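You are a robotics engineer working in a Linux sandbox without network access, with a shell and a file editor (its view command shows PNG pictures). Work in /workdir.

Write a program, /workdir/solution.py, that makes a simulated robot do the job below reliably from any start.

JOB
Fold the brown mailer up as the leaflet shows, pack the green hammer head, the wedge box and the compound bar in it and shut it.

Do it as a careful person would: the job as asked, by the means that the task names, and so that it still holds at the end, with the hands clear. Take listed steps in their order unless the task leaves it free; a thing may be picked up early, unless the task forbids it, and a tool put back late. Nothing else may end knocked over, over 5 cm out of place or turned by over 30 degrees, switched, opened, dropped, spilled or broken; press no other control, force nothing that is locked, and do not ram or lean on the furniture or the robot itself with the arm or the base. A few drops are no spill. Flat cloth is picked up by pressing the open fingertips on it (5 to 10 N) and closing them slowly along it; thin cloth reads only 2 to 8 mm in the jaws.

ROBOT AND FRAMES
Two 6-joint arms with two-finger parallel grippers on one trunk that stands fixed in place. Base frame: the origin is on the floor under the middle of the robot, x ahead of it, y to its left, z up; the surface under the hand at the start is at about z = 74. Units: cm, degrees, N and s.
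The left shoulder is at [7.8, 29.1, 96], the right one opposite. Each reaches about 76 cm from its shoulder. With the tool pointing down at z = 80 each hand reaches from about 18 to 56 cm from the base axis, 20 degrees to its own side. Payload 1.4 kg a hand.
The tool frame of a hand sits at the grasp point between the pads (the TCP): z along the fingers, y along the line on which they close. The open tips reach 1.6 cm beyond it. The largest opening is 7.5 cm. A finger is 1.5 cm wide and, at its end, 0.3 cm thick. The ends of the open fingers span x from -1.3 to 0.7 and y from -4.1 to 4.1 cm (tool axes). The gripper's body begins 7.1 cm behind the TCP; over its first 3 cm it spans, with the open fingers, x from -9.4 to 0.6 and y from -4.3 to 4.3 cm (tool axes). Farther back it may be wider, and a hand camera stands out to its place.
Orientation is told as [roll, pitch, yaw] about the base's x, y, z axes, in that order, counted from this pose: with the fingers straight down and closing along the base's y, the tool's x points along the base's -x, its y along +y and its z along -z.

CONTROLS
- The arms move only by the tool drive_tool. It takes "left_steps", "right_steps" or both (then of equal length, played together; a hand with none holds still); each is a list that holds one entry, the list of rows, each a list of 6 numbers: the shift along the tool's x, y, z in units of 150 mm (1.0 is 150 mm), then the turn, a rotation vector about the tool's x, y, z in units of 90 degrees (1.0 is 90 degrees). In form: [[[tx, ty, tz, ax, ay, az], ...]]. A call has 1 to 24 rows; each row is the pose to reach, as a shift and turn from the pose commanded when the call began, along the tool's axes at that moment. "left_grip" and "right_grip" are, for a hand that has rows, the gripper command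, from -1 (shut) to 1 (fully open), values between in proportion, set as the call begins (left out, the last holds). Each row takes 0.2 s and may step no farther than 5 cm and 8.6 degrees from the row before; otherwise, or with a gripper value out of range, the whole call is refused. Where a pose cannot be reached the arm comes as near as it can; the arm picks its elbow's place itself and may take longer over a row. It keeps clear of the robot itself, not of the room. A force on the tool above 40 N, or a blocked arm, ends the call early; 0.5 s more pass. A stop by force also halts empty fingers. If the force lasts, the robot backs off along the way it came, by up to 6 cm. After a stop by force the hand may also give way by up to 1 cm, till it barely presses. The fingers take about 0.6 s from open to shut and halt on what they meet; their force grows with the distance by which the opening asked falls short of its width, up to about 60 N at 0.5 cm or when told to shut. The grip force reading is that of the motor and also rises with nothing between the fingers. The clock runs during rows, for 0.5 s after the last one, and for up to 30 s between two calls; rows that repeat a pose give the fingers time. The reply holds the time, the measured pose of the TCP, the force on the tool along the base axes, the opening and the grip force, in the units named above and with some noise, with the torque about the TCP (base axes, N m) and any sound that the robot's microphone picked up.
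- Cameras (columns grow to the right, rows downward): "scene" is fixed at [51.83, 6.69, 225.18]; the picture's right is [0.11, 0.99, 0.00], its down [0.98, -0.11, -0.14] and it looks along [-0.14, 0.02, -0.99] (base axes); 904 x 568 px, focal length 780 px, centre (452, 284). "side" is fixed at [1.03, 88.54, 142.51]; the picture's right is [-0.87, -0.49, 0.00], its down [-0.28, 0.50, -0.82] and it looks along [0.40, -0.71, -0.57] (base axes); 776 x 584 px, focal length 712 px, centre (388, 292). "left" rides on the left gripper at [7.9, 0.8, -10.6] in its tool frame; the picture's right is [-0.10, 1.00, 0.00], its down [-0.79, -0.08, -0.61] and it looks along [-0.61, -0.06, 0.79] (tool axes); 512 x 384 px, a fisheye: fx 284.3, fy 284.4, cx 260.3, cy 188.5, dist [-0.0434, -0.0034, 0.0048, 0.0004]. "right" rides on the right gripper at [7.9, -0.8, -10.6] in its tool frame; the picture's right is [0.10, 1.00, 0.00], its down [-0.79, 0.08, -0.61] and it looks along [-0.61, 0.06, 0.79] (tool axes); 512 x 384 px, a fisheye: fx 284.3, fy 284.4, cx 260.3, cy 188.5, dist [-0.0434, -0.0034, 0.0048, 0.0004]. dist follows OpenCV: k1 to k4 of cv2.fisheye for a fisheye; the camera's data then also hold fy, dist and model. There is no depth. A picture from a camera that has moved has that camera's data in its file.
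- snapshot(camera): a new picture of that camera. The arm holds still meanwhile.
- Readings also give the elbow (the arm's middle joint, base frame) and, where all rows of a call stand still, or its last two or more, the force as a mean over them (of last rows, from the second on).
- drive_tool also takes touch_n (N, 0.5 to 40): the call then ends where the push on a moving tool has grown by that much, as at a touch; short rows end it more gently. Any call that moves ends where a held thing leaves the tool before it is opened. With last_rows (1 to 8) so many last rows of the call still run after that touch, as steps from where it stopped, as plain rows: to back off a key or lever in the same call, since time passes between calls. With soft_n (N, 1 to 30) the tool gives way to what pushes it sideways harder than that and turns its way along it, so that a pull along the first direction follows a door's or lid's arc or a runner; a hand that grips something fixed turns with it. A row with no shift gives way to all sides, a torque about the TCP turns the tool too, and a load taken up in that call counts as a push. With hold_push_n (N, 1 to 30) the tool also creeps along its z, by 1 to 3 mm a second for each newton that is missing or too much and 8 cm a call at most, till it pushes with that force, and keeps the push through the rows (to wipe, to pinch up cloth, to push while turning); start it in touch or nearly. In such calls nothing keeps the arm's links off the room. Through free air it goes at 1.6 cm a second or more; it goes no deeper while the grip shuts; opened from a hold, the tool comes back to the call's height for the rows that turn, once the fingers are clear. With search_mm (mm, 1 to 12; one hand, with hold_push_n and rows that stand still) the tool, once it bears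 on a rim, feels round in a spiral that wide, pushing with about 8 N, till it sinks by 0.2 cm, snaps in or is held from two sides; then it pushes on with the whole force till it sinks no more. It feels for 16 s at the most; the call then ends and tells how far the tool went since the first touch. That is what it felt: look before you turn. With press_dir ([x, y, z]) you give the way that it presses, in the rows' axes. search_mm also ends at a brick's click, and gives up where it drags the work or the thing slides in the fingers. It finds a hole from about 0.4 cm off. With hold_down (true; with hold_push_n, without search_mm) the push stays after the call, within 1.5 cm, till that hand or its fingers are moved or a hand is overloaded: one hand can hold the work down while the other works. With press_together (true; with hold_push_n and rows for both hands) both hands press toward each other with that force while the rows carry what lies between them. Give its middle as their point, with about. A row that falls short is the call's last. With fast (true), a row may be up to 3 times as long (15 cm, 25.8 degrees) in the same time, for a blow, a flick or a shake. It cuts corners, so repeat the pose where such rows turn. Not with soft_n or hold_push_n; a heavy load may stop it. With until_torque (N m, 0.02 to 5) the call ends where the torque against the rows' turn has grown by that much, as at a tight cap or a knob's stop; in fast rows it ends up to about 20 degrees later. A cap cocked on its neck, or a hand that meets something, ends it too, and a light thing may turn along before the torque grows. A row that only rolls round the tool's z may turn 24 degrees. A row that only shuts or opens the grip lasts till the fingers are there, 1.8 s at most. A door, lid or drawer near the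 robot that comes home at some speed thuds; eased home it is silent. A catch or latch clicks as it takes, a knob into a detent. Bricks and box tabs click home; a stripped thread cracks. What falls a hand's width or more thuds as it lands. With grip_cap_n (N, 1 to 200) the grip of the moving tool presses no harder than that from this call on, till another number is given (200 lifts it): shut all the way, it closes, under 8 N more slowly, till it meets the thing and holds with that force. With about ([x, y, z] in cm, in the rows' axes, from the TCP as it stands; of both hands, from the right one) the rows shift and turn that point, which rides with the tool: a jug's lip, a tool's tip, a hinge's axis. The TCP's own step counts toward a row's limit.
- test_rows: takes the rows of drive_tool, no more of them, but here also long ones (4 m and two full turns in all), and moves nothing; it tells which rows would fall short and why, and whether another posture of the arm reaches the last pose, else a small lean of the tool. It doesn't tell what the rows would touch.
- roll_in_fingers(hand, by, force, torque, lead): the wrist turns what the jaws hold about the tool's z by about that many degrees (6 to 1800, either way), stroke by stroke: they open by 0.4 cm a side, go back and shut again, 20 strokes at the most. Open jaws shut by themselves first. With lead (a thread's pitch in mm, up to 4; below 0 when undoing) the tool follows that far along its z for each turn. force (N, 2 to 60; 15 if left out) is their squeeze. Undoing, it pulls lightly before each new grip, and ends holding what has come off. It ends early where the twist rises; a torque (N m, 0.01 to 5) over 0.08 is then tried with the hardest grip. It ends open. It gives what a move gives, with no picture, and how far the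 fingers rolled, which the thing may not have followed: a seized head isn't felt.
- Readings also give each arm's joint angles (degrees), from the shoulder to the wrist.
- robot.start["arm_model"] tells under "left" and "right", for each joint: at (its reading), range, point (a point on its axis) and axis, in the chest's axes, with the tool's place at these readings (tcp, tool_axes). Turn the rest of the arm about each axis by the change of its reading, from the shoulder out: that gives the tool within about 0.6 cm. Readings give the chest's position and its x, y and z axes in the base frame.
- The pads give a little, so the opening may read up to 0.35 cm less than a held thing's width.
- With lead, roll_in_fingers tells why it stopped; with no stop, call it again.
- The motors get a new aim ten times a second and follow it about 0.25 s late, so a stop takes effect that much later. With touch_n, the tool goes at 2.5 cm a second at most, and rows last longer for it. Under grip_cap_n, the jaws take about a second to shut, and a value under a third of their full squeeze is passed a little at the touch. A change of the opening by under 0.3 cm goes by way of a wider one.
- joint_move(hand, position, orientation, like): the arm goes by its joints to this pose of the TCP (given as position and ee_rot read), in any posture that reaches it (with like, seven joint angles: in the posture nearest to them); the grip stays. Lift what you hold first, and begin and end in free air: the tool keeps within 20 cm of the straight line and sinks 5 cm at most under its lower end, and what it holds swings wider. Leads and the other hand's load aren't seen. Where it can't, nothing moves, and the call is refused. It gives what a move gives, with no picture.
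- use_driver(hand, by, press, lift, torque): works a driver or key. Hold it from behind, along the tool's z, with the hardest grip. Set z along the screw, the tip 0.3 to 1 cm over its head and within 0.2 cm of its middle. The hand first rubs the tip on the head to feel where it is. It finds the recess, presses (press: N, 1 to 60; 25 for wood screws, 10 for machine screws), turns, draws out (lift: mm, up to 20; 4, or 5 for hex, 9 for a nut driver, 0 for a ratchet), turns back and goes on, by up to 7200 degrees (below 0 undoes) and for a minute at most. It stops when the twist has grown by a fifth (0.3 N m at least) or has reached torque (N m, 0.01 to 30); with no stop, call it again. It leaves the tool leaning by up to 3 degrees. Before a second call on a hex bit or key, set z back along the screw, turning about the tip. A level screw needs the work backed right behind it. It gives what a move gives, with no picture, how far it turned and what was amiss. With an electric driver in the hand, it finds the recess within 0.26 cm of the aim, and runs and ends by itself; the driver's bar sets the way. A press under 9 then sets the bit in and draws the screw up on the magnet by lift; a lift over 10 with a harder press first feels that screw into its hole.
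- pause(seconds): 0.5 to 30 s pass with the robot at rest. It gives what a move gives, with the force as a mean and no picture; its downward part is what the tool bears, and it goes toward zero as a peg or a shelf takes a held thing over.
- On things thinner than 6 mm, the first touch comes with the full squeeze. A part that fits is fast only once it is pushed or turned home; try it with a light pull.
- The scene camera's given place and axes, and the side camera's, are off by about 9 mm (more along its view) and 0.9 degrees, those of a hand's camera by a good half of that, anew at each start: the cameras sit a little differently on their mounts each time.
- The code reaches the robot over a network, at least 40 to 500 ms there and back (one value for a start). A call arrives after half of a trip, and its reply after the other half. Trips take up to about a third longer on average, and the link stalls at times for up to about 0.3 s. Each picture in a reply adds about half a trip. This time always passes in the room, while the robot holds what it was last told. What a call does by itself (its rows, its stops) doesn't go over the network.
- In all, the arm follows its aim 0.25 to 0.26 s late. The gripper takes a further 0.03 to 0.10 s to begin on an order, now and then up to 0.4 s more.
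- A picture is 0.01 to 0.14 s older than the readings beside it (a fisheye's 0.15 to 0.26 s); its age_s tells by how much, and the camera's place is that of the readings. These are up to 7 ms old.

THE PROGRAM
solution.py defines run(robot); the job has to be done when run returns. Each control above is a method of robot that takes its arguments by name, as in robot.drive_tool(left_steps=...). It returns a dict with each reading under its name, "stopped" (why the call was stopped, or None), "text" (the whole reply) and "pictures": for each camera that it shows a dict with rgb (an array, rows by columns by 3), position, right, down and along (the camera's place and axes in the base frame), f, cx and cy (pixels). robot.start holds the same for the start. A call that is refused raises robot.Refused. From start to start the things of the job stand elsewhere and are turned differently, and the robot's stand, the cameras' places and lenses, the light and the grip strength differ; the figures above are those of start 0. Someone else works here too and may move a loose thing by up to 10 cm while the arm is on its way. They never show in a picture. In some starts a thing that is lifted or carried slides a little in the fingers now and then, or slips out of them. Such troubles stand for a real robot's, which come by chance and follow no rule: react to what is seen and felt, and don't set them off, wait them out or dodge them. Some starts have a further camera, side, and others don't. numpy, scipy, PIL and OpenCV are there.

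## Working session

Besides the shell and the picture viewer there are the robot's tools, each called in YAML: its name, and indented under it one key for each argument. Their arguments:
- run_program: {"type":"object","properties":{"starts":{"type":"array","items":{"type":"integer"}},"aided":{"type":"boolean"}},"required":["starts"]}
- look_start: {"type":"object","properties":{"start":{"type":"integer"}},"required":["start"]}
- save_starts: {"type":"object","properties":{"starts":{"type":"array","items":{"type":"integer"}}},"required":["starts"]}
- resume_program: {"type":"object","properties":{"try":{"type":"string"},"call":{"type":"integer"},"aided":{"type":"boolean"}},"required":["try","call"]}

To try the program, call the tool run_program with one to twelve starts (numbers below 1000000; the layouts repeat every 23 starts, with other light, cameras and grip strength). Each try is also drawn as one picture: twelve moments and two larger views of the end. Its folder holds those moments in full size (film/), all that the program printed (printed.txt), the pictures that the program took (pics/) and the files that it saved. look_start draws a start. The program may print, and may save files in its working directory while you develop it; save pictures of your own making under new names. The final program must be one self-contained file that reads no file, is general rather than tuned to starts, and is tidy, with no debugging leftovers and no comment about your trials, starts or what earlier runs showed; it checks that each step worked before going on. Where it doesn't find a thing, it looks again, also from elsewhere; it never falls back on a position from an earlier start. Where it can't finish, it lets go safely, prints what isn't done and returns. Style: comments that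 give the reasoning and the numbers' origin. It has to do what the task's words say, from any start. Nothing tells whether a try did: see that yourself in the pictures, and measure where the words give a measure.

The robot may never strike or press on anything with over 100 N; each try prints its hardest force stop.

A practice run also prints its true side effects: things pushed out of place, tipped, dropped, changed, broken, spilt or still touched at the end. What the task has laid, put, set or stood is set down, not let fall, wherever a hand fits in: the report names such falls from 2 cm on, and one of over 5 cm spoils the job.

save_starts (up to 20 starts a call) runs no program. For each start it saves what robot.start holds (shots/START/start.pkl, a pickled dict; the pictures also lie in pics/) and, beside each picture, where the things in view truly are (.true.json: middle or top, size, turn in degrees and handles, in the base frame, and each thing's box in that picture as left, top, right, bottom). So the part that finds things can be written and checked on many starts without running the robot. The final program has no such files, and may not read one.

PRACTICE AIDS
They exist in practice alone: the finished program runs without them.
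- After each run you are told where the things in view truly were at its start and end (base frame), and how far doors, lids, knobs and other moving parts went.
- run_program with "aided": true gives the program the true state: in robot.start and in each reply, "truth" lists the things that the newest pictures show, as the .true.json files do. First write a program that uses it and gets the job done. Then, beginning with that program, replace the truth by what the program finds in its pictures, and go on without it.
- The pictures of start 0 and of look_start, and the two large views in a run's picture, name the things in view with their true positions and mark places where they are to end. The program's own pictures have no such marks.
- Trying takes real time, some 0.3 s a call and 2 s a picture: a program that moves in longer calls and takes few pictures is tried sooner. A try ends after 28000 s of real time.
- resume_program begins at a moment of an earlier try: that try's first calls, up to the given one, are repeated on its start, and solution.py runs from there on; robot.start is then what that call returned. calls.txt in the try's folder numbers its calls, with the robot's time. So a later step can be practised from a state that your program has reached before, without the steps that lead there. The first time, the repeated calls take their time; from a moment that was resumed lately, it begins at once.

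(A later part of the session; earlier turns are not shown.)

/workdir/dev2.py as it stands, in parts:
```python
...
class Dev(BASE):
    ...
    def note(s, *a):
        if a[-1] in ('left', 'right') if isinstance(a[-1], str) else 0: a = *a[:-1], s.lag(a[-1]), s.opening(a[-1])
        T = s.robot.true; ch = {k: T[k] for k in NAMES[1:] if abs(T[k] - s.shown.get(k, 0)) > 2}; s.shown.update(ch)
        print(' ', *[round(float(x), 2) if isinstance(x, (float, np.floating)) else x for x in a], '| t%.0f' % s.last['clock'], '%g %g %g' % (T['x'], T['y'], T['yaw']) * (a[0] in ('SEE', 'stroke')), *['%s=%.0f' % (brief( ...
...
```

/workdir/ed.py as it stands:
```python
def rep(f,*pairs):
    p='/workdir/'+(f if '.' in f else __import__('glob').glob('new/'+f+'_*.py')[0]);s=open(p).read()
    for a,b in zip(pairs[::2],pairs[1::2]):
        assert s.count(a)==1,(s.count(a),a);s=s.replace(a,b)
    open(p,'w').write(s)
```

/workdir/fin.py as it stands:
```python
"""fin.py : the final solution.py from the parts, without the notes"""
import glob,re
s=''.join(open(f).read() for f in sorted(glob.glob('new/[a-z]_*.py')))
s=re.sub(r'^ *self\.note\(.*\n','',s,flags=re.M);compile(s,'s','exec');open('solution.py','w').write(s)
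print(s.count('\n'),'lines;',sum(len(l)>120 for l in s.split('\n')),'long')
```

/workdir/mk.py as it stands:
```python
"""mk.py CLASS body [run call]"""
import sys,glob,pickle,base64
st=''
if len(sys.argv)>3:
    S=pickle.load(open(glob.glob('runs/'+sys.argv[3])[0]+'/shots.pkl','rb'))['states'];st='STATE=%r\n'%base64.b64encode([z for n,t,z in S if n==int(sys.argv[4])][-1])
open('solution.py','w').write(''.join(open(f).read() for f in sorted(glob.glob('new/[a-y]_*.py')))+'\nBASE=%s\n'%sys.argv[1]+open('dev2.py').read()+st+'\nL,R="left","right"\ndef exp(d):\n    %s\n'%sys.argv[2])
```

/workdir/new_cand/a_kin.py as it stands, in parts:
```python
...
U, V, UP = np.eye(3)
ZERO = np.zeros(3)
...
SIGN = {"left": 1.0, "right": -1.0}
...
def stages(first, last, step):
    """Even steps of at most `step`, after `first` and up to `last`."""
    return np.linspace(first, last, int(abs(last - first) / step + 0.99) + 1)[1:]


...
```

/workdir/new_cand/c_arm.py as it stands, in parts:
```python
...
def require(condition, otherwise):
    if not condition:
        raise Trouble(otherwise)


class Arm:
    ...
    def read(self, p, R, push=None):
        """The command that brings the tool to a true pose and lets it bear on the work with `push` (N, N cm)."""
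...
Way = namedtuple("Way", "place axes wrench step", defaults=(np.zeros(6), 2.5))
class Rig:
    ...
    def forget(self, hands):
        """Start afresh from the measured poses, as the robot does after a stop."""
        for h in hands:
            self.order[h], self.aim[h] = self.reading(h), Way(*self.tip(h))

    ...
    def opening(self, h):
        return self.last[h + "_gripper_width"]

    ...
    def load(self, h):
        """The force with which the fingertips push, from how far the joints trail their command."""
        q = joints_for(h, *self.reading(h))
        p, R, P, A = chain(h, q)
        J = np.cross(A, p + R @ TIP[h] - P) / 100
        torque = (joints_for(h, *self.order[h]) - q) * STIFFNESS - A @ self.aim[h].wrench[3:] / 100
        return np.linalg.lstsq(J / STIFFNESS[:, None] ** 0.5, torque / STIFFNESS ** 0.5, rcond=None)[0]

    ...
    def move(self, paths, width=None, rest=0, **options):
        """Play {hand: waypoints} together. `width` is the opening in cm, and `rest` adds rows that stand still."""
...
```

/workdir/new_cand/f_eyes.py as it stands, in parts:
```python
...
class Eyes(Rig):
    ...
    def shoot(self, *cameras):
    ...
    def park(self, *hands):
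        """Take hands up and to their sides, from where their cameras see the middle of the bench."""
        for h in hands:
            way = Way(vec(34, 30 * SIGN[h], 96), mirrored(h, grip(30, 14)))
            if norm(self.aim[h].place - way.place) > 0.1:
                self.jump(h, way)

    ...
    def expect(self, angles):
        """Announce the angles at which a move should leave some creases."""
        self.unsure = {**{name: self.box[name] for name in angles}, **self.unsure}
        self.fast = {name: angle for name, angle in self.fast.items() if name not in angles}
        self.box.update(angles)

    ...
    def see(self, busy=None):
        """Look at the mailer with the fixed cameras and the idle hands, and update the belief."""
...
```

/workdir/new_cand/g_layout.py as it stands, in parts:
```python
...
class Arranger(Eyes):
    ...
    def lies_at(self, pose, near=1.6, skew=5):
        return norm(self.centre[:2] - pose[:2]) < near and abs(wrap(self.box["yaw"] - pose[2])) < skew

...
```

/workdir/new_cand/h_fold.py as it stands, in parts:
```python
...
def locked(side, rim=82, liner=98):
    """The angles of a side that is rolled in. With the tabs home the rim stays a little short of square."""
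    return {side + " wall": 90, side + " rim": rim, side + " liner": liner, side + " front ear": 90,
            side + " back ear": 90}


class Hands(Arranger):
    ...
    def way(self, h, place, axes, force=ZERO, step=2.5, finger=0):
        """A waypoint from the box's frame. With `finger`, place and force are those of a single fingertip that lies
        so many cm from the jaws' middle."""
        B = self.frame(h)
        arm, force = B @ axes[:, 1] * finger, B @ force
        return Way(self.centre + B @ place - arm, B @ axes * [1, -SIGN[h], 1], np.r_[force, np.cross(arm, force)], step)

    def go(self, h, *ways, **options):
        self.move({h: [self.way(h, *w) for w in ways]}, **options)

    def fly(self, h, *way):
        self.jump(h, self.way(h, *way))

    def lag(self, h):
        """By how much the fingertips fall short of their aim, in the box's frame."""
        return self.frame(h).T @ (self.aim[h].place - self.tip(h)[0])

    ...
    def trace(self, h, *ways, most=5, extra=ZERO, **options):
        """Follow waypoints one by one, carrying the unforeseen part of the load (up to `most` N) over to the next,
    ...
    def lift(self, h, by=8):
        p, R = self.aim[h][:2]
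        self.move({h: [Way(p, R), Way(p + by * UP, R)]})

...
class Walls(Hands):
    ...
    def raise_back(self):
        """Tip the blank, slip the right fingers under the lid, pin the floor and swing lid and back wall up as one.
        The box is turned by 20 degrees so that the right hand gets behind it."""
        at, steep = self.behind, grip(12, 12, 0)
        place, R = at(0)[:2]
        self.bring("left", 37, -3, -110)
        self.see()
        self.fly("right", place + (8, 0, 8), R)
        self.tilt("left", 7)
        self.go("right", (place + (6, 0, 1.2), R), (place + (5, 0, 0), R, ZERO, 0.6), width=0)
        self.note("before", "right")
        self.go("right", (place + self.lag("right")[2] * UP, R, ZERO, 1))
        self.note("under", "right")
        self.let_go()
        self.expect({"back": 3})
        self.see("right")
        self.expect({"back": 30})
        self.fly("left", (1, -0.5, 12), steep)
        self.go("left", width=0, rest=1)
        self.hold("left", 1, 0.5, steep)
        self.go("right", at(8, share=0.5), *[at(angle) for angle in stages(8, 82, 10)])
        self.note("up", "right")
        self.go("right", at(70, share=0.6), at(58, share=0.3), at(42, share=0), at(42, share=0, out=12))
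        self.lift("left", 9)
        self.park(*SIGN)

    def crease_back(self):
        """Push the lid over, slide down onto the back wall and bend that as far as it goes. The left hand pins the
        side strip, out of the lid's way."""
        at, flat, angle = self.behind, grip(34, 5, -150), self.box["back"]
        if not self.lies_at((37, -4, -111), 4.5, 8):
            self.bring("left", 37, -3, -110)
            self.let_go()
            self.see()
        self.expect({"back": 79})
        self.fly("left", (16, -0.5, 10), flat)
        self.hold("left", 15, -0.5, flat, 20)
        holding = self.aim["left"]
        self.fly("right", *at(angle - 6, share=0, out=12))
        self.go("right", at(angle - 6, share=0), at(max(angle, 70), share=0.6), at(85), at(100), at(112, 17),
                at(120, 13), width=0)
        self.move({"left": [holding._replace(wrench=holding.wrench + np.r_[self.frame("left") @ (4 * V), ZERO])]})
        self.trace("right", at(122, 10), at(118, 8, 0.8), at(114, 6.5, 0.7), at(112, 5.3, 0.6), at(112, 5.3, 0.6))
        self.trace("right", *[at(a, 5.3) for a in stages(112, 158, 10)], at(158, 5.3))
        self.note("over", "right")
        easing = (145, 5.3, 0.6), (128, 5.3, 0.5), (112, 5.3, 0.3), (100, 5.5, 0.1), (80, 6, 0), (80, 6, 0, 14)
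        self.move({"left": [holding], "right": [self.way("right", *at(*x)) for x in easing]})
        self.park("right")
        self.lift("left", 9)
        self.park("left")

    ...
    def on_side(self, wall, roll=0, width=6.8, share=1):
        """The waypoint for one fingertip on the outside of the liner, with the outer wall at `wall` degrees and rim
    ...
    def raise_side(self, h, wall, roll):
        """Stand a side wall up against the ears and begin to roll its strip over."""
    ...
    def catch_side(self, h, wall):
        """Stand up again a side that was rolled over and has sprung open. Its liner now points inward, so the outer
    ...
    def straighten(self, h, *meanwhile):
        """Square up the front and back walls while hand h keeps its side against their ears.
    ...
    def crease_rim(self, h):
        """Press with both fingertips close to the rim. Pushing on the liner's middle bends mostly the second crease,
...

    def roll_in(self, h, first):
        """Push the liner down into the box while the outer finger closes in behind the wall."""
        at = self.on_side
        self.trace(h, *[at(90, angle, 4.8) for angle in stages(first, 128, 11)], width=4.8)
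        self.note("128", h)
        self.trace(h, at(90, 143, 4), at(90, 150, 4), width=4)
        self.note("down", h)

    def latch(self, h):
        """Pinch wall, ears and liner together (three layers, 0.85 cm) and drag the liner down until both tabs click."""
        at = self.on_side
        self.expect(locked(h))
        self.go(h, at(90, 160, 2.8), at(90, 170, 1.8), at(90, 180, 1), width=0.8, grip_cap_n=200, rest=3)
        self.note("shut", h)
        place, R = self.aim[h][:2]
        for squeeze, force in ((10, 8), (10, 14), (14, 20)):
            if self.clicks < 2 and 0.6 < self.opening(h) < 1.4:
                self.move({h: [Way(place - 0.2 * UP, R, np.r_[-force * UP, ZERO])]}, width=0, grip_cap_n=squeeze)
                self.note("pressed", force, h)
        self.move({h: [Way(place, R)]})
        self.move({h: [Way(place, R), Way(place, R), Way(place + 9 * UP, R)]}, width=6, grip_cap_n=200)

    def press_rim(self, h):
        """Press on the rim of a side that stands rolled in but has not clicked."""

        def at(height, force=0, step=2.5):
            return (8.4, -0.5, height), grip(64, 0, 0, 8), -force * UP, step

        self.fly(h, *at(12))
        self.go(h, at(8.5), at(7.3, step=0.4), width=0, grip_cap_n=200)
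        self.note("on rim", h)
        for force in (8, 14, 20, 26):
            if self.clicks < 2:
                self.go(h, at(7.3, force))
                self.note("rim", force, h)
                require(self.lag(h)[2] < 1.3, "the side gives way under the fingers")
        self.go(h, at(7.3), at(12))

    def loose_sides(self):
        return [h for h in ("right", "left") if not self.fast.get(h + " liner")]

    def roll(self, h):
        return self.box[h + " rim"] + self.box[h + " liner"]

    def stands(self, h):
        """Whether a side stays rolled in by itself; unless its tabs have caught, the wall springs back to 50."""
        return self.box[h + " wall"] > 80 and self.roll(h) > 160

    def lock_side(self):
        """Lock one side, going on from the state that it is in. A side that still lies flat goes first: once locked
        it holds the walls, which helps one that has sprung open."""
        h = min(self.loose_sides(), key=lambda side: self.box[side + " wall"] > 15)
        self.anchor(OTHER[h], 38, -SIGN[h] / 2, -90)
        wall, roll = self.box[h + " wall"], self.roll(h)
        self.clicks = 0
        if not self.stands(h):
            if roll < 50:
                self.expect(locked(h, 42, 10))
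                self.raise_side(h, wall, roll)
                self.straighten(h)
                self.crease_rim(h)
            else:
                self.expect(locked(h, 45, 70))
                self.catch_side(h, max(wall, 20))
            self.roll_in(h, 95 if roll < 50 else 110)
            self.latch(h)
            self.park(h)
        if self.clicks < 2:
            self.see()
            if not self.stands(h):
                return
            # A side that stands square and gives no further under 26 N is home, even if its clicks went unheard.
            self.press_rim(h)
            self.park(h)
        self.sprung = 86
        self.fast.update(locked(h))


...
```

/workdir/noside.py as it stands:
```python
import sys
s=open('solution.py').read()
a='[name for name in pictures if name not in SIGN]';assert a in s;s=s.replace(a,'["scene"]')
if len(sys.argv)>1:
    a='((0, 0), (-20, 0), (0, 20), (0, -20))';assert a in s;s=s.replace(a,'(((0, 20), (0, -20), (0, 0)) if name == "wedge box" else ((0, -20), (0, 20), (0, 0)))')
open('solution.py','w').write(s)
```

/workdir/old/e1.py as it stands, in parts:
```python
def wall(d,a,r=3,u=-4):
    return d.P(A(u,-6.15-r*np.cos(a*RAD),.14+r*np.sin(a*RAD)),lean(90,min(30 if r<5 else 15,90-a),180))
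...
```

View /workdir/v/a.png

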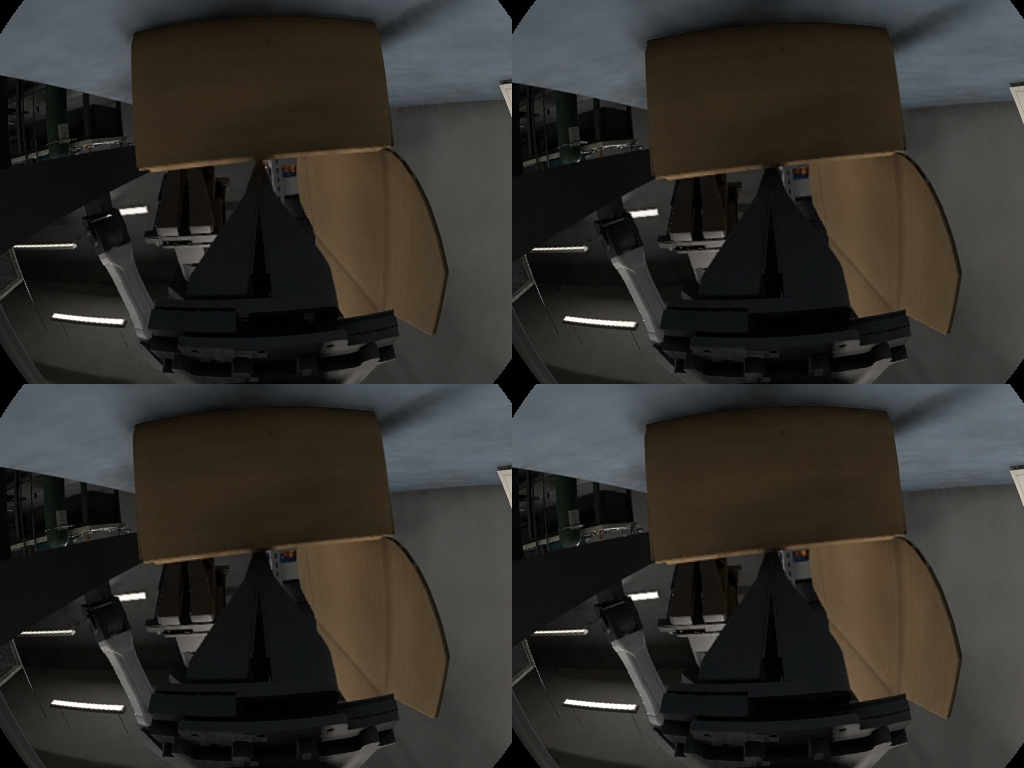

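```bash
cd /workdir && cat > /tmp/body.txt <<'E'
d.forget([R]); d.pincher=R; d.held=None; d.box.update(x=38,y=-.5,yaw=-90); d.expect(locked(L)); d.clicks=0; d.fixed=['scene']; d.see()
    def show(t):
        d.shoot('scene','side','left','right'); T=d.robot.true; print(t, d.lag(L), d.opening(L), d.last['left_grip_force'], [T[k] for k in ('left wall','left rim','left liner','back','front')])
    at=d.on_side; h=L
    p,A,*rest=at(90,180,1); d.go(h,width=4,rest=1); d.fly(h,p+9*UP,A,*rest); d.go(h,at(90,180,1)); show('down')
    d.go(h,width=0.8,rest=3); show('0.8')
    for s in (10,20,35,60):
        d.go(h,width=0,grip_cap_n=s,rest=3); show(s)
    place, A = d.aim[h][:2]
    for squeeze, force in ((10, 8), (10, 14), (14, 20),(20,26)):
        if d.clicks<2: d.move({h: [Way(place - 0.2 * UP, A, np.r_[-force * UP, ZERO])]}, width=0, grip_cap_n=squeeze); show((squeeze,force))
E
python3 mk.py Folder "$(cat /tmp/body.txt)" '096*' 400
```

```text
(no output)
```

resume_program:
  try: "094_start507"
  call: 464
  aided: true

```text
start 507: the program ran to its end; ended at 534 s after 55 calls; force stops 0; side effects: post box front is still touched; post box left side is still touched; post box left inner is still touched; picture: runs/098_start507/film.png
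truly, at the start (base frame, cm): brown mailer middle [46.7, -17.4, 74.1], turned -21.0 degrees; green hammer head middle [33.3, 12.6, 75.1], turned -33.0 degrees; brown mailer inside top [46.9, -17.0, 74.3], turned -21.0 degrees; wedge box middle [31.7, -34.7, 74.9], turned 81.0 degrees; compound bar middle [39.8, -48.7, 74.9], turned -13.0 degrees; brown mailer left inner wall middle [27.1, -10.0, 74.1], turned to 0.0 degrees (shut 90.0, open 0.0); brown mailer left wall top middle [30.4, -11.2, 74.1], turned to 0.0 degrees (shut 90.0, open 0.0); brown mailer left front ear middle [31.5, -21.6, 74.1], turned to -0.0 degrees (shut 90.0, open 0.0); brown mailer left outer wall middle [33.9, -12.5, 74.1], turned to 0.0 degrees (shut 90.0, open 0.0); brown mailer left back ear middle [38.1, -4.1, 74.1], turned to 0.0 degrees (shut 90.0, open 0.0); brown mailer front wall middle [43.4, -26.2, 74.1], turned to 0.0 degrees (shut 90.0, open 0.0); brown mailer left lid wing middle [42.4, 4.5, 74.1], turned to 0.0 degrees (shut 90.0, open 0.0); brown mailer back wall middle [50.1, -8.4, 74.1], turned to -0.0 degrees (shut 90.0, open 0.0); brown mailer lid middle [53.4, 0.3, 74.1], turned to -0.0 degrees (shut 90.0, open 0.0); brown mailer right front ear middle [55.4, -30.6, 74.1], turned to -0.0 degrees (shut 90.0, open 0.0); brown mailer tuck flap middle [56.5, 8.7, 74.1], turned to -0.0 degrees (shut 90.0, open 0.0)
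truly, at the end (base frame, cm): brown mailer middle [37.6, -1.0, 74.1], turned -91.0 degrees; green hammer head middle [38.6, 45.5, 75.1], turned 116.0 degrees; wedge box middle [51.4, -46.6, 74.9], turned 160.0 degrees; compound bar middle [39.8, -48.7, 74.9], turned -13.0 degrees; brown mailer left front ear middle [34.2, 9.1, 77.5], turned to 89.6 degrees (shut 90.0, open 0.0); brown mailer left outer wall middle [37.8, 9.4, 77.5], turned to 89.9 degrees (shut 90.0, open 0.0); brown mailer left inner wall middle [37.8, 8.7, 77.8], turned to 109.2 degrees (shut 90.0, open 0.0); brown mailer left wall top middle [37.8, 9.0, 81.0], turned to 70.9 degrees (shut 90.0, open 0.0); brown mailer right front ear middle [33.9, -10.9, 77.5], turned to 89.5 degrees (shut 90.0, open 0.0); brown mailer left back ear middle [41.4, 9.0, 77.6], turned to 89.6 degrees (shut 90.0, open 0.0); brown mailer front wall middle [31.3, -0.9, 77.5], turned to 86.9 degrees (shut 90.0, open 0.0); brown mailer right inner wall middle [37.4, -10.6, 77.7], turned to 98.3 degrees (shut 90.0, open 0.0); brown mailer right outer wall middle [37.4, -11.3, 77.5], turned to 89.6 degrees (shut 90.0, open 0.0); brown mailer right wall top middle [37.4, -11.0, 80.9], turned to 81.0 degrees (shut 90.0, open 0.0); brown mailer right back ear middle [41.1, -11.0, 77.6], turned to 89.5 degrees (shut 90.0, open 0.0); brown mailer back wall middle [44.0, -1.1, 77.5], turned to 85.6 degrees (shut 90.0, open 0.0)
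truly, parts that move: brown mailer left inner wall turns from 90 (shut) to 0 (open) degrees: 0 at the start, 0 to 109.6 on the way, 109.2 at the end; brown mailer left wall top turns from 90 (shut) to 0 (open) degrees: 0 at the start, 0 to 70.9 on the way, 70.9 at the end; brown mailer left front ear turns from 90 (shut) to 0 (open) degrees: -0 at the start, -0 to 89.6 on the way, 89.6 at the end; brown mailer left outer wall turns from 90 (shut) to 0 (open) degrees: 0 at the start, 0 to 89.9 on the way, 89.9 at the end; brown mailer left back ear turns from 90 (shut) to 0 (open) degrees: 0 at the start, 0 to 89.6 on the way, 89.6 at the end; brown mailer front wall turns from 90 (shut) to 0 (open) degrees: 0 at the start, 0 to 87.5 on the way, 86.9 at the end; brown mailer left lid wing turns from 90 (shut) to 0 (open) degrees: 0 at the start, 0 to 1.3 on the way, 1.3 at the end; brown mailer back wall turns from 90 (shut) to 0 (open) degrees: -0 at the start, -0 to 85.6 on the way, 85.6 at the end
(20, 26) [-0.6  0.7  0.5] 0.86 37.4 [89.9, 70.9, 109.2, 85.6, 86.9]
```

```bash
cd /workdir && cat runs/098*/notes.txt
```

```text
  SEE 0 0.93 !Lr 80.5 !Ll 98.5 | t515 37.6 -1 -91 fr=88 ba=86 Rfe=90 Rbe=90 Rw=90 Rr=81 Rl=98 Lfe=79 Lbe=74 Lr=69 Ll=109
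down [ 0.1 -0.  -0.1] 4.01 0.1 [89.8, 69.5, 108.7, 85.6, 87.4]
0.8 [ 0.1  0.1 -0.1] 0.88 23.7 [89.9, 70.5, 109.6, 85.6, 87.4]
10 [ 0.   0.  -0.1] 0.88 23.8 [89.9, 70.5, 109.6, 85.6, 87.4]
20 [ 0.   0.  -0.1] 0.88 23.3 [89.9, 70.5, 109.6, 85.6, 87.4]
35 [-0.   0.  -0.1] 0.86 37.6 [89.9, 70.6, 109.5, 85.6, 87.4]
60 [-0.   0.  -0.1] 0.86 37.4 [89.9, 70.6, 109.5, 85.6, 87.4]
(10, 8) [-0.   0.1 -0.2] 0.86 37.7 [89.9, 70.6, 109.5, 85.6, 87.4]
(10, 14) [-0.2  0.1 -0.1] 0.87 37.9 [89.9, 70.7, 109.4, 85.6, 87.0]
(14, 20) [-0.3  0.3  0.1] 0.86 37.1 [89.9, 70.8, 109.3, 85.6, 86.9]
(20, 26) [-0.6  0.7  0.5] 0.86 37.4 [89.9, 70.9, 109.2, 85.6, 86.9]
```

```bash
cd /workdir && python3 - <<'E'
import pickle,glob
for r in sorted(glob.glob('runs/08[2-9]*/log.pkl'))[-14:]+glob.glob('runs/096*/log.pkl'):
    L=pickle.load(open(r,'rb'));out=[]
    for i,(name,kw,rep) in enumerate(L):
        for h in ('left','right'):
            if abs(kw.get(h+'_grip',9)-(0.8/3.75-1))<1e-6:
                out.append(h[0]+' '+' '.join('%.2f/%.0f%s'%(x[2].get(h+'_gripper_width',0),x[2].get(h+'_grip_force',0),'*'*x[2]['text'].count('click')) for x in L[i:i+4] if h+'_grip' in x[1] and x[1][h+'_grip']<0))
    print(r[5:-8],' | '.join(out))
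E
cat > /tmp/body.txt <<'E'
d.forget([R]); d.pincher=R; d.held=None; d.box.update(x=38,y=-.5,yaw=-90); d.expect(locked(L)); d.clicks=0; d.fixed=['scene']; d.see()
    def show(t):
        d.shoot('side'); T=d.robot.true; print(t, d.lag(L), d.opening(L), d.last['left_grip_force'], [T[k] for k in ('left wall','left rim','left liner','back','front')])
    at=d.on_side; h=L
    p,A,*rest=at(90,180,1); d.go(h,width=4,rest=1); d.fly(h,p+9*UP,A,*rest); d.go(h,at(90,180,1)); show('down')
    d.go(h,width=0.8,rest=3); show('0.8')
    place, A = d.aim[h][:2]
    for squeeze in (8,5,12):
        d.move({h:[Way(place+0.5*UP,A)]},width=1.3,rest=1,grip_cap_n=200); show('1.3')
        d.go(h,width=0,grip_cap_n=squeeze,rest=1); show(squeeze)
        for force in (8,14,20):
            if d.clicks<2: d.move({h: [Way(place + 0.3 * UP, A, np.r_[-force * UP, ZERO])]}); show((squeeze,force))
        d.move({h:[Way(place,A)]})
        if d.clicks>1: break
E
python3 mk.py Folder "$(cat /tmp/body.txt)" '096*' 400
```

```text
085_start2002 
086_start4004 
087_start4004 r 0.92/7 | l 0.91/11
088_start10 r 0.90/10 0.91/11 0.91/11** | l 2.04/57 | l 0.91/10 0.91/11**
088_start2002 r 0.86/30** | l 0.89/19 0.88/19 0.89/19 0.94/20**
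088_start22 r 0.91/8 0.93/9 0.93/9 0.94/15 | l 0.87/24 0.87/25 0.87/25 0.88/25 | r 0.87/21 0.88/22 0.87/23 0.88/23 | r 0.93/6 0.93/7 0.94/8**
088_start3003 r 0.94/10 0.94/11** | l 0.91/10 0.96/10**
088_start4004 r 0.87/35 0.87/35 0.87/34 0.87/34 | l 0.90/10 0.92/11**
088_start9009 r 0.87/29** | l 0.92/10 0.92/11**
089_start10 r 0.87/48 0.91/12 0.97/13** | l 0.78/1 0.21/57 | l 0.93/8**
089_start22 r 0.87/28 0.87/28 0.87/28 0.87/29** | l 0.94/7**
089_start3003 r 0.92/12 0.93/12** | l 0.92/10 0.93/11**
089_start4004 r 0.85/34 0.85/34 0.85/35 0.85/34 | l 0.93/9 0.95/9**
089_start9009 r 0.91/21 0.91/20 0.92/21** | l 0.87/19 0.87/19 0.88/20**
096_start507 r 0.90/11 0.91/12** | l 0.91/19 0.90/19 0.92/20 0.91/19**
```

resume_program:
  try: "094_start507"
  call: 464
  aided: true

```text
start 507: the program ran to its end; ended at 528 s after 20 calls; force stops 0; side effects: post box front is still touched; post box left side is still touched; post box left inner is still touched; picture: runs/099_start507/film.png
truly, at the start (base frame, cm): brown mailer middle [46.7, -17.4, 74.1], turned -21.0 degrees; green hammer head middle [33.3, 12.6, 75.1], turned -33.0 degrees; brown mailer inside top [46.9, -17.0, 74.3], turned -21.0 degrees; wedge box middle [31.7, -34.7, 74.9], turned 81.0 degrees; compound bar middle [39.8, -48.7, 74.9], turned -13.0 degrees; brown mailer left inner wall middle [27.1, -10.0, 74.1], turned to 0.0 degrees (shut 90.0, open 0.0); brown mailer left wall top middle [30.4, -11.2, 74.1], turned to 0.0 degrees (shut 90.0, open 0.0); brown mailer left front ear middle [31.5, -21.6, 74.1], turned to -0.0 degrees (shut 90.0, open 0.0); brown mailer left outer wall middle [33.9, -12.5, 74.1], turned to 0.0 degrees (shut 90.0, open 0.0); brown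 mailer left back ear middle [38.1, -4.1, 74.1], turned to 0.0 degrees (shut 90.0, open 0.0); brown mailer front wall middle [43.4, -26.2, 74.1], turned to 0.0 degrees (shut 90.0, open 0.0); brown mailer left lid wing middle [42.4, 4.5, 74.1], turned to 0.0 degrees (shut 90.0, open 0.0); brown mailer back wall middle [50.1, -8.4, 74.1], turned to -0.0 degrees (shut 90.0, open 0.0); brown mailer lid middle [53.4, 0.3, 74.1], turned to -0.0 degrees (shut 90.0, open 0.0); brown mailer right front ear middle [55.4, -30.6, 74.1], turned to -0.0 degrees (shut 90.0, open 0.0); brown mailer tuck flap middle [56.5, 8.7, 74.1], turned to -0.0 degrees (shut 90.0, open 0.0)
truly, at the end (base frame, cm): brown mailer middle [37.6, -1.0, 74.2], turned -91.0 degrees; green hammer head middle [38.6, 45.5, 75.1], turned 116.0 degrees; brown mailer inside top [38.0, -1.0, 74.3], turned -91.0 degrees; wedge box middle [51.4, -46.6, 74.9], turned 160.0 degrees; compound bar middle [39.8, -48.7, 74.9], turned -13.0 degrees; brown mailer left outer wall middle [37.8, 9.4, 77.5], turned to 89.7 degrees (shut 90.0, open 0.0); brown mailer left inner wall middle [37.8, 8.7, 77.7], turned to 99.7 degrees (shut 90.0, open 0.0); brown mailer left wall top middle [37.8, 9.0, 80.9], turned to 80.6 degrees (shut 90.0, open 0.0); brown mailer right front ear middle [33.8, -10.9, 77.5], turned to 89.5 degrees (shut 90.0, open 0.0); brown mailer left back ear middle [41.4, 9.0, 77.6], turned to 89.5 degrees (shut 90.0, open 0.0); brown mailer front wall middle [31.3, -0.9, 77.5], turned to 86.9 degrees (shut 90.0, open 0.0); brown mailer right inner wall middle [37.4, -10.6, 77.7], turned to 98.3 degrees (shut 90.0, open 0.0); brown mailer right outer wall middle [37.4, -11.3, 77.5], turned to 89.6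 degrees (shut 90.0, open 0.0); brown mailer right wall top middle [37.4, -11.0, 80.9], turned to 81.0 degrees (shut 90.0, open 0.0); brown mailer right back ear middle [41.1, -11.0, 77.6], turned to 89.5 degrees (shut 90.0, open 0.0); brown mailer back wall middle [44.0, -1.1, 77.5], turned to 85.6 degrees (shut 90.0, open 0.0)
truly, parts that move: brown mailer left inner wall turns from 90 (shut) to 0 (open) degrees: 0 at the start, 0 to 110.1 on the way, 99.7 at the end; brown mailer left wall top turns from 90 (shut) to 0 (open) degrees: 0 at the start, 0 to 80.6 on the way, 80.6 at the end; brown mailer left front ear turns from 90 (shut) to 0 (open) degrees: -0 at the start, -0 to -0 on the way, -0 at the end; brown mailer left outer wall turns from 90 (shut) to 0 (open) degrees: 0 at the start, 0 to 90 on the way, 89.7 at the end; brown mailer left back ear turns from 90 (shut) to 0 (open) degrees: 0 at the start, 0 to 89.6 on the way, 89.5 at the end; brown mailer front wall turns from 90 (shut) to 0 (open) degrees: 0 at the start, 0 to 87.5 on the way, 86.9 at the end; brown mailer left lid wing turns from 90 (shut) to 0 (open) degrees: 0 at the start, 0 to 1.3 on the way, 1.3 at the end; brown mailer back wall turns from 90 (shut) to 0 (open) degrees: -0 at the start, -0 to 85.6 on the way, 85.6 at the end
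(8, 20) [-0.2  0.5  1.1] 0.95 10.4 [89.7, 80.6, 99.7, 85.6, 86.9]
```

```bash
cd /workdir && cat runs/099*/notes.txt
```

```text
  SEE 0 0.93 !Lr 80.5 !Ll 98.5 | t515 37.6 -1 -91 fr=88 ba=86 Rfe=90 Rbe=90 Rw=90 Rr=81 Rl=98 Lfe=79 Lbe=74 Lr=69 Ll=109
down [ 0.1 -0.  -0.1] 4.01 0.1 [89.8, 69.5, 108.7, 85.6, 87.4]
0.8 [ 0.1  0.1 -0.1] 0.9 22.9 [89.9, 70.4, 109.7, 85.6, 87.4]
1.3 [-0.1  0.1  0.4] 1.27 0.0 [89.9, 69.3, 109.5, 85.6, 87.4]
8 [-0.   0.1  0.4] 0.92 7.4 [90.0, 69.9, 110.1, 85.6, 87.4]
(8, 8) [-0.   0.2  0.3] 0.92 8.0 [89.9, 70.7, 109.4, 85.6, 87.0]
(8, 14) [-0.1  0.3  0.4] 0.93 8.6 [89.7, 78.9, 101.4, 85.6, 86.9]
   >> heard: click, click
(8, 20) [-0.2  0.5  1.1] 0.95 10.4 [89.7, 80.6, 99.7, 85.6, 86.9]
```

```bash
cd /workdir && cat > /tmp/e.py <<'E'
from ed import rep
s=open('new/h_fold.py').read()
a=s.index('    def roll_in(self, h, first):');b=s.index('    def loose_sides(self):')
s=s[:a]+'''    def roll_in(self, h, first):
        """Push the liner down into the box while the outer finger closes in behind the wall. That ends with wall, ears
        and liner pinched together (three layers, 0.85 cm)."""
        at = self.on_side
        self.trace(h, *[at(90, angle, 4.8) for angle in stages(first, 128, 11)], width=4.8)
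        self.note("128", h)
        self.trace(h, at(90, 143, 4), at(90, 150, 4), width=4)
        self.note("down", h)
        self.expect(locked(h))
        self.go(h, at(90, 160, 2.8), at(90, 170, 1.8), at(90, 180, 1), width=0.8, grip_cap_n=200, rest=3)
        self.note("shut", self.last[h + "_grip_force"], h)

    def pinch_side(self, h):
        """Pinch a side that stands rolled in, coming from above."""
        place, *rest = self.on_side(90, 180, 1)
        self.expect(locked(h))
        self.fly(h, place + 9 * UP, *rest)
        self.go(h, width=4, grip_cap_n=200, rest=1)
        self.go(h, (place, *rest))
        self.go(h, width=0.8, rest=3)

    def latch(self, h):
        """Drag the pinched liner down until both tabs click, and let go.

        From a squeeze of about 15 N on, friction holds the liner where it is. The jaws only come down to a lighter
        one by parting and closing again."""
        place, R = self.aim[h][:2]
        start = Way(place + 0.5 * UP, R)
        for squeeze in (8, 11):
            if self.clicks < 2 and 0.6 < self.opening(h) < 1.4:
                self.move({h: [start]}, width=1.3, grip_cap_n=200, rest=1)
                self.go(h, width=0, grip_cap_n=squeeze, rest=1)
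                for force in (10, 15, 20):
                    if self.clicks < 2:
                        self.move({h: [start._replace(wrench=np.r_[-force * UP, ZERO])]})
                        self.note("pressed", force, self.last[h + "_grip_force"], h)
                self.move({h: [Way(place, R)]})
        self.move({h: [Way(place, R), Way(place, R), Way(place + 9 * UP, R)]}, width=6, grip_cap_n=200)

'''+s[b:]
a=s.index('        wall, roll = self.box[h + " wall"], self.roll(h)\n');b=s.index('        self.sprung = 86\n')
s=s[:a]+'''        wall, roll, stood = self.box[h + " wall"], self.roll(h), self.stands(h)
        self.clicks *= stood
        if stood:
            self.pinch_side(h)
        elif roll < 50:
            self.expect(locked(h, 42, 10))
            self.raise_side(h, wall, roll)
            self.straighten(h)
            self.crease_rim(h)
            self.roll_in(h, 95)
        else:
            self.expect(locked(h, 45, 70))
            self.catch_side(h, max(wall, 20))
            self.roll_in(h, 110)
        self.latch(h)
        self.park(h)
        if self.clicks < 2:
            # Tabs that stick just short of their slots can hold a side up for a while. Without both clicks, it only
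            # counts as locked once it has stayed up through a second latching.
            self.see()
            if not (stood and self.stands(h)):
                return
'''+s[b:]
open('new/h_fold.py','w').write(s)
rep('h','''        self.go("right", at(70, share=0.6), at(58, share=0.3), at(42, share=0), at(42, share=0, out=12))
        self.lift("left", 9)
        self.park(*SIGN)

    def crease_back(self):
        """Push the lid over, slide down onto the back wall and bend that as far as it goes. The left hand pins the
        side strip, out of the lid's way."""
''','''        # The wall now rests at 30 degrees, where the lid's weight may rock the blank over; so the fingers stay under it.
        self.go("right", at(70, share=0.6), at(58, share=0.3), at(42, share=0), at(31, share=0))
        self.lift("left", 9)
        self.see("right")
        self.crease_back(propped=True)

    def crease_back(self, propped=False):
        """Push the lid over, slide down onto the back wall and bend that as far as it goes. The left hand pins the
        side strip, out of the lid's way. With `propped`, the right fingers are under the lid already."""
''','''        if not self.lies_at((37, -4, -111), 4.5, 8):''','''        if propped:
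            require(angle > 15, "the lid slipped off the fingers")
        elif not self.lies_at((37, -4, -111), 4.5, 8):''','''        self.fly("right", *at(angle - 6, share=0, out=12))
''','''        if not propped:
            self.fly("right", *at(angle - 6, share=0, out=12))
''')
E
PYTHONPATH=. python3 /tmp/e.py && sed -n '/def raise_back/,/def ear/p' new/h_fold.py; python3 fin.py; python3 mk.py Folder "d.job()" && python3 noside.py
```

```text
    def raise_back(self):
        """Tip the blank, slip the right fingers under the lid, pin the floor and swing lid and back wall up as one.
        The box is turned by 20 degrees so that the right hand gets behind it."""
        at, steep = self.behind, grip(12, 12, 0)
        place, R = at(0)[:2]
        self.bring("left", 37, -3, -110)
        self.see()
        self.fly("right", place + (8, 0, 8), R)
        self.tilt("left", 7)
        self.go("right", (place + (6, 0, 1.2), R), (place + (5, 0, 0), R, ZERO, 0.6), width=0)
        self.note("before", "right")
        self.go("right", (place + self.lag("right")[2] * UP, R, ZERO, 1))
        self.note("under", "right")
        self.let_go()
        self.expect({"back": 3})
        self.see("right")
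        self.expect({"back": 30})
        self.fly("left", (1, -0.5, 12), steep)
        self.go("left", width=0, rest=1)
        self.hold("left", 1, 0.5, steep)
        self.go("right", at(8, share=0.5), *[at(angle) for angle in stages(8, 82, 10)])
        self.note("up", "right")
        # The wall now rests at 30 degrees, where the lid's weight may rock the blank over; so the fingers stay under it.
        self.go("right", at(70, share=0.6), at(58, share=0.3), at(42, share=0), at(31, share=0))
        self.lift("left", 9)
        self.see("right")
        self.crease_back(propped=True)

    def crease_back(self, propped=False):
        """Push the lid over, slide down onto the back wall and bend that as far as it goes. The left hand pins the
        side strip, out of the lid's way. With `propped`, the right fingers are under the lid already."""
        at, flat, angle = self.behind, grip(34, 5, -150), self.box["back"]
        if propped:
            require(angle > 15, "the lid slipped off the fingers")
        elif not self.lies_at((37, -4, -111), 4.5, 8):
            self.bring("left", 37, -3, -110)
            self.let_go()
            self.see()
        self.expect({"back": 79})
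        self.fly("left", (16, -0.5, 10), flat)
        self.hold("left", 15, -0.5, flat, 20)
        holding = self.aim["left"]
        if not propped:
            self.fly("right", *at(angle - 6, share=0, out=12))
        self.go("right", at(angle - 6, share=0), at(max(angle, 70), share=0.6), at(85), at(100), at(112, 17),
                at(120, 13), width=0)
        self.move({"left": [holding._replace(wrench=holding.wrench + np.r_[self.frame("left") @ (4 * V), ZERO])]})
        self.trace("right", at(122, 10), at(118, 8, 0.8), at(114, 6.5, 0.7), at(112, 5.3, 0.6), at(112, 5.3, 0.6))
        self.trace("right", *[at(a, 5.3) for a in stages(112, 158, 10)], at(158, 5.3))
        self.note("over", "right")
        easing = (145, 5.3, 0.6), (128, 5.3, 0.5), (112, 5.3, 0.3), (100, 5.5, 0.1), (80, 6, 0), (80, 6, 0, 14)
        self.move({"left": [holding], "right": [self.way("right", *at(*x)) for x in easing]})
        self.park("right")
        self.lift("left", 9)
        self.park("left")

    def ear(self, h, end, to=147):
2116 lines; 1 long
```

```bash
cd /workdir && cat > /tmp/e.py <<'E'
from ed import rep
rep('h','        self.clicks *= stood\n','        self.clicks = 0\n','''key=lambda side: self.box[side + " wall"] > 15)''','''key=lambda side: 15 < self.box[side + " wall"] < 80)''',
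'''        """Lock one side, going on from the state that it is in. A side that still lies flat goes first: once locked
        it holds the walls, which helps one that has sprung open."""''','''        """Lock one side, going on from the state that it is in. A side that has sprung open goes last, as it is
        easier once the other one holds the walls."""''',
'''        # The wall now rests at 30 degrees, where the lid's weight may rock the blank over; so the fingers stay under it.''','''        # The wall now rests at 30 degrees, where the lid's weight may rock the blank over. So the fingers stay.''')
E
PYTHONPATH=. python3 /tmp/e.py; python3 fin.py; python3 mk.py Folder "d.prepare(); d.erect()" && python3 noside.py
```

```text
2116 lines; 0 long
```

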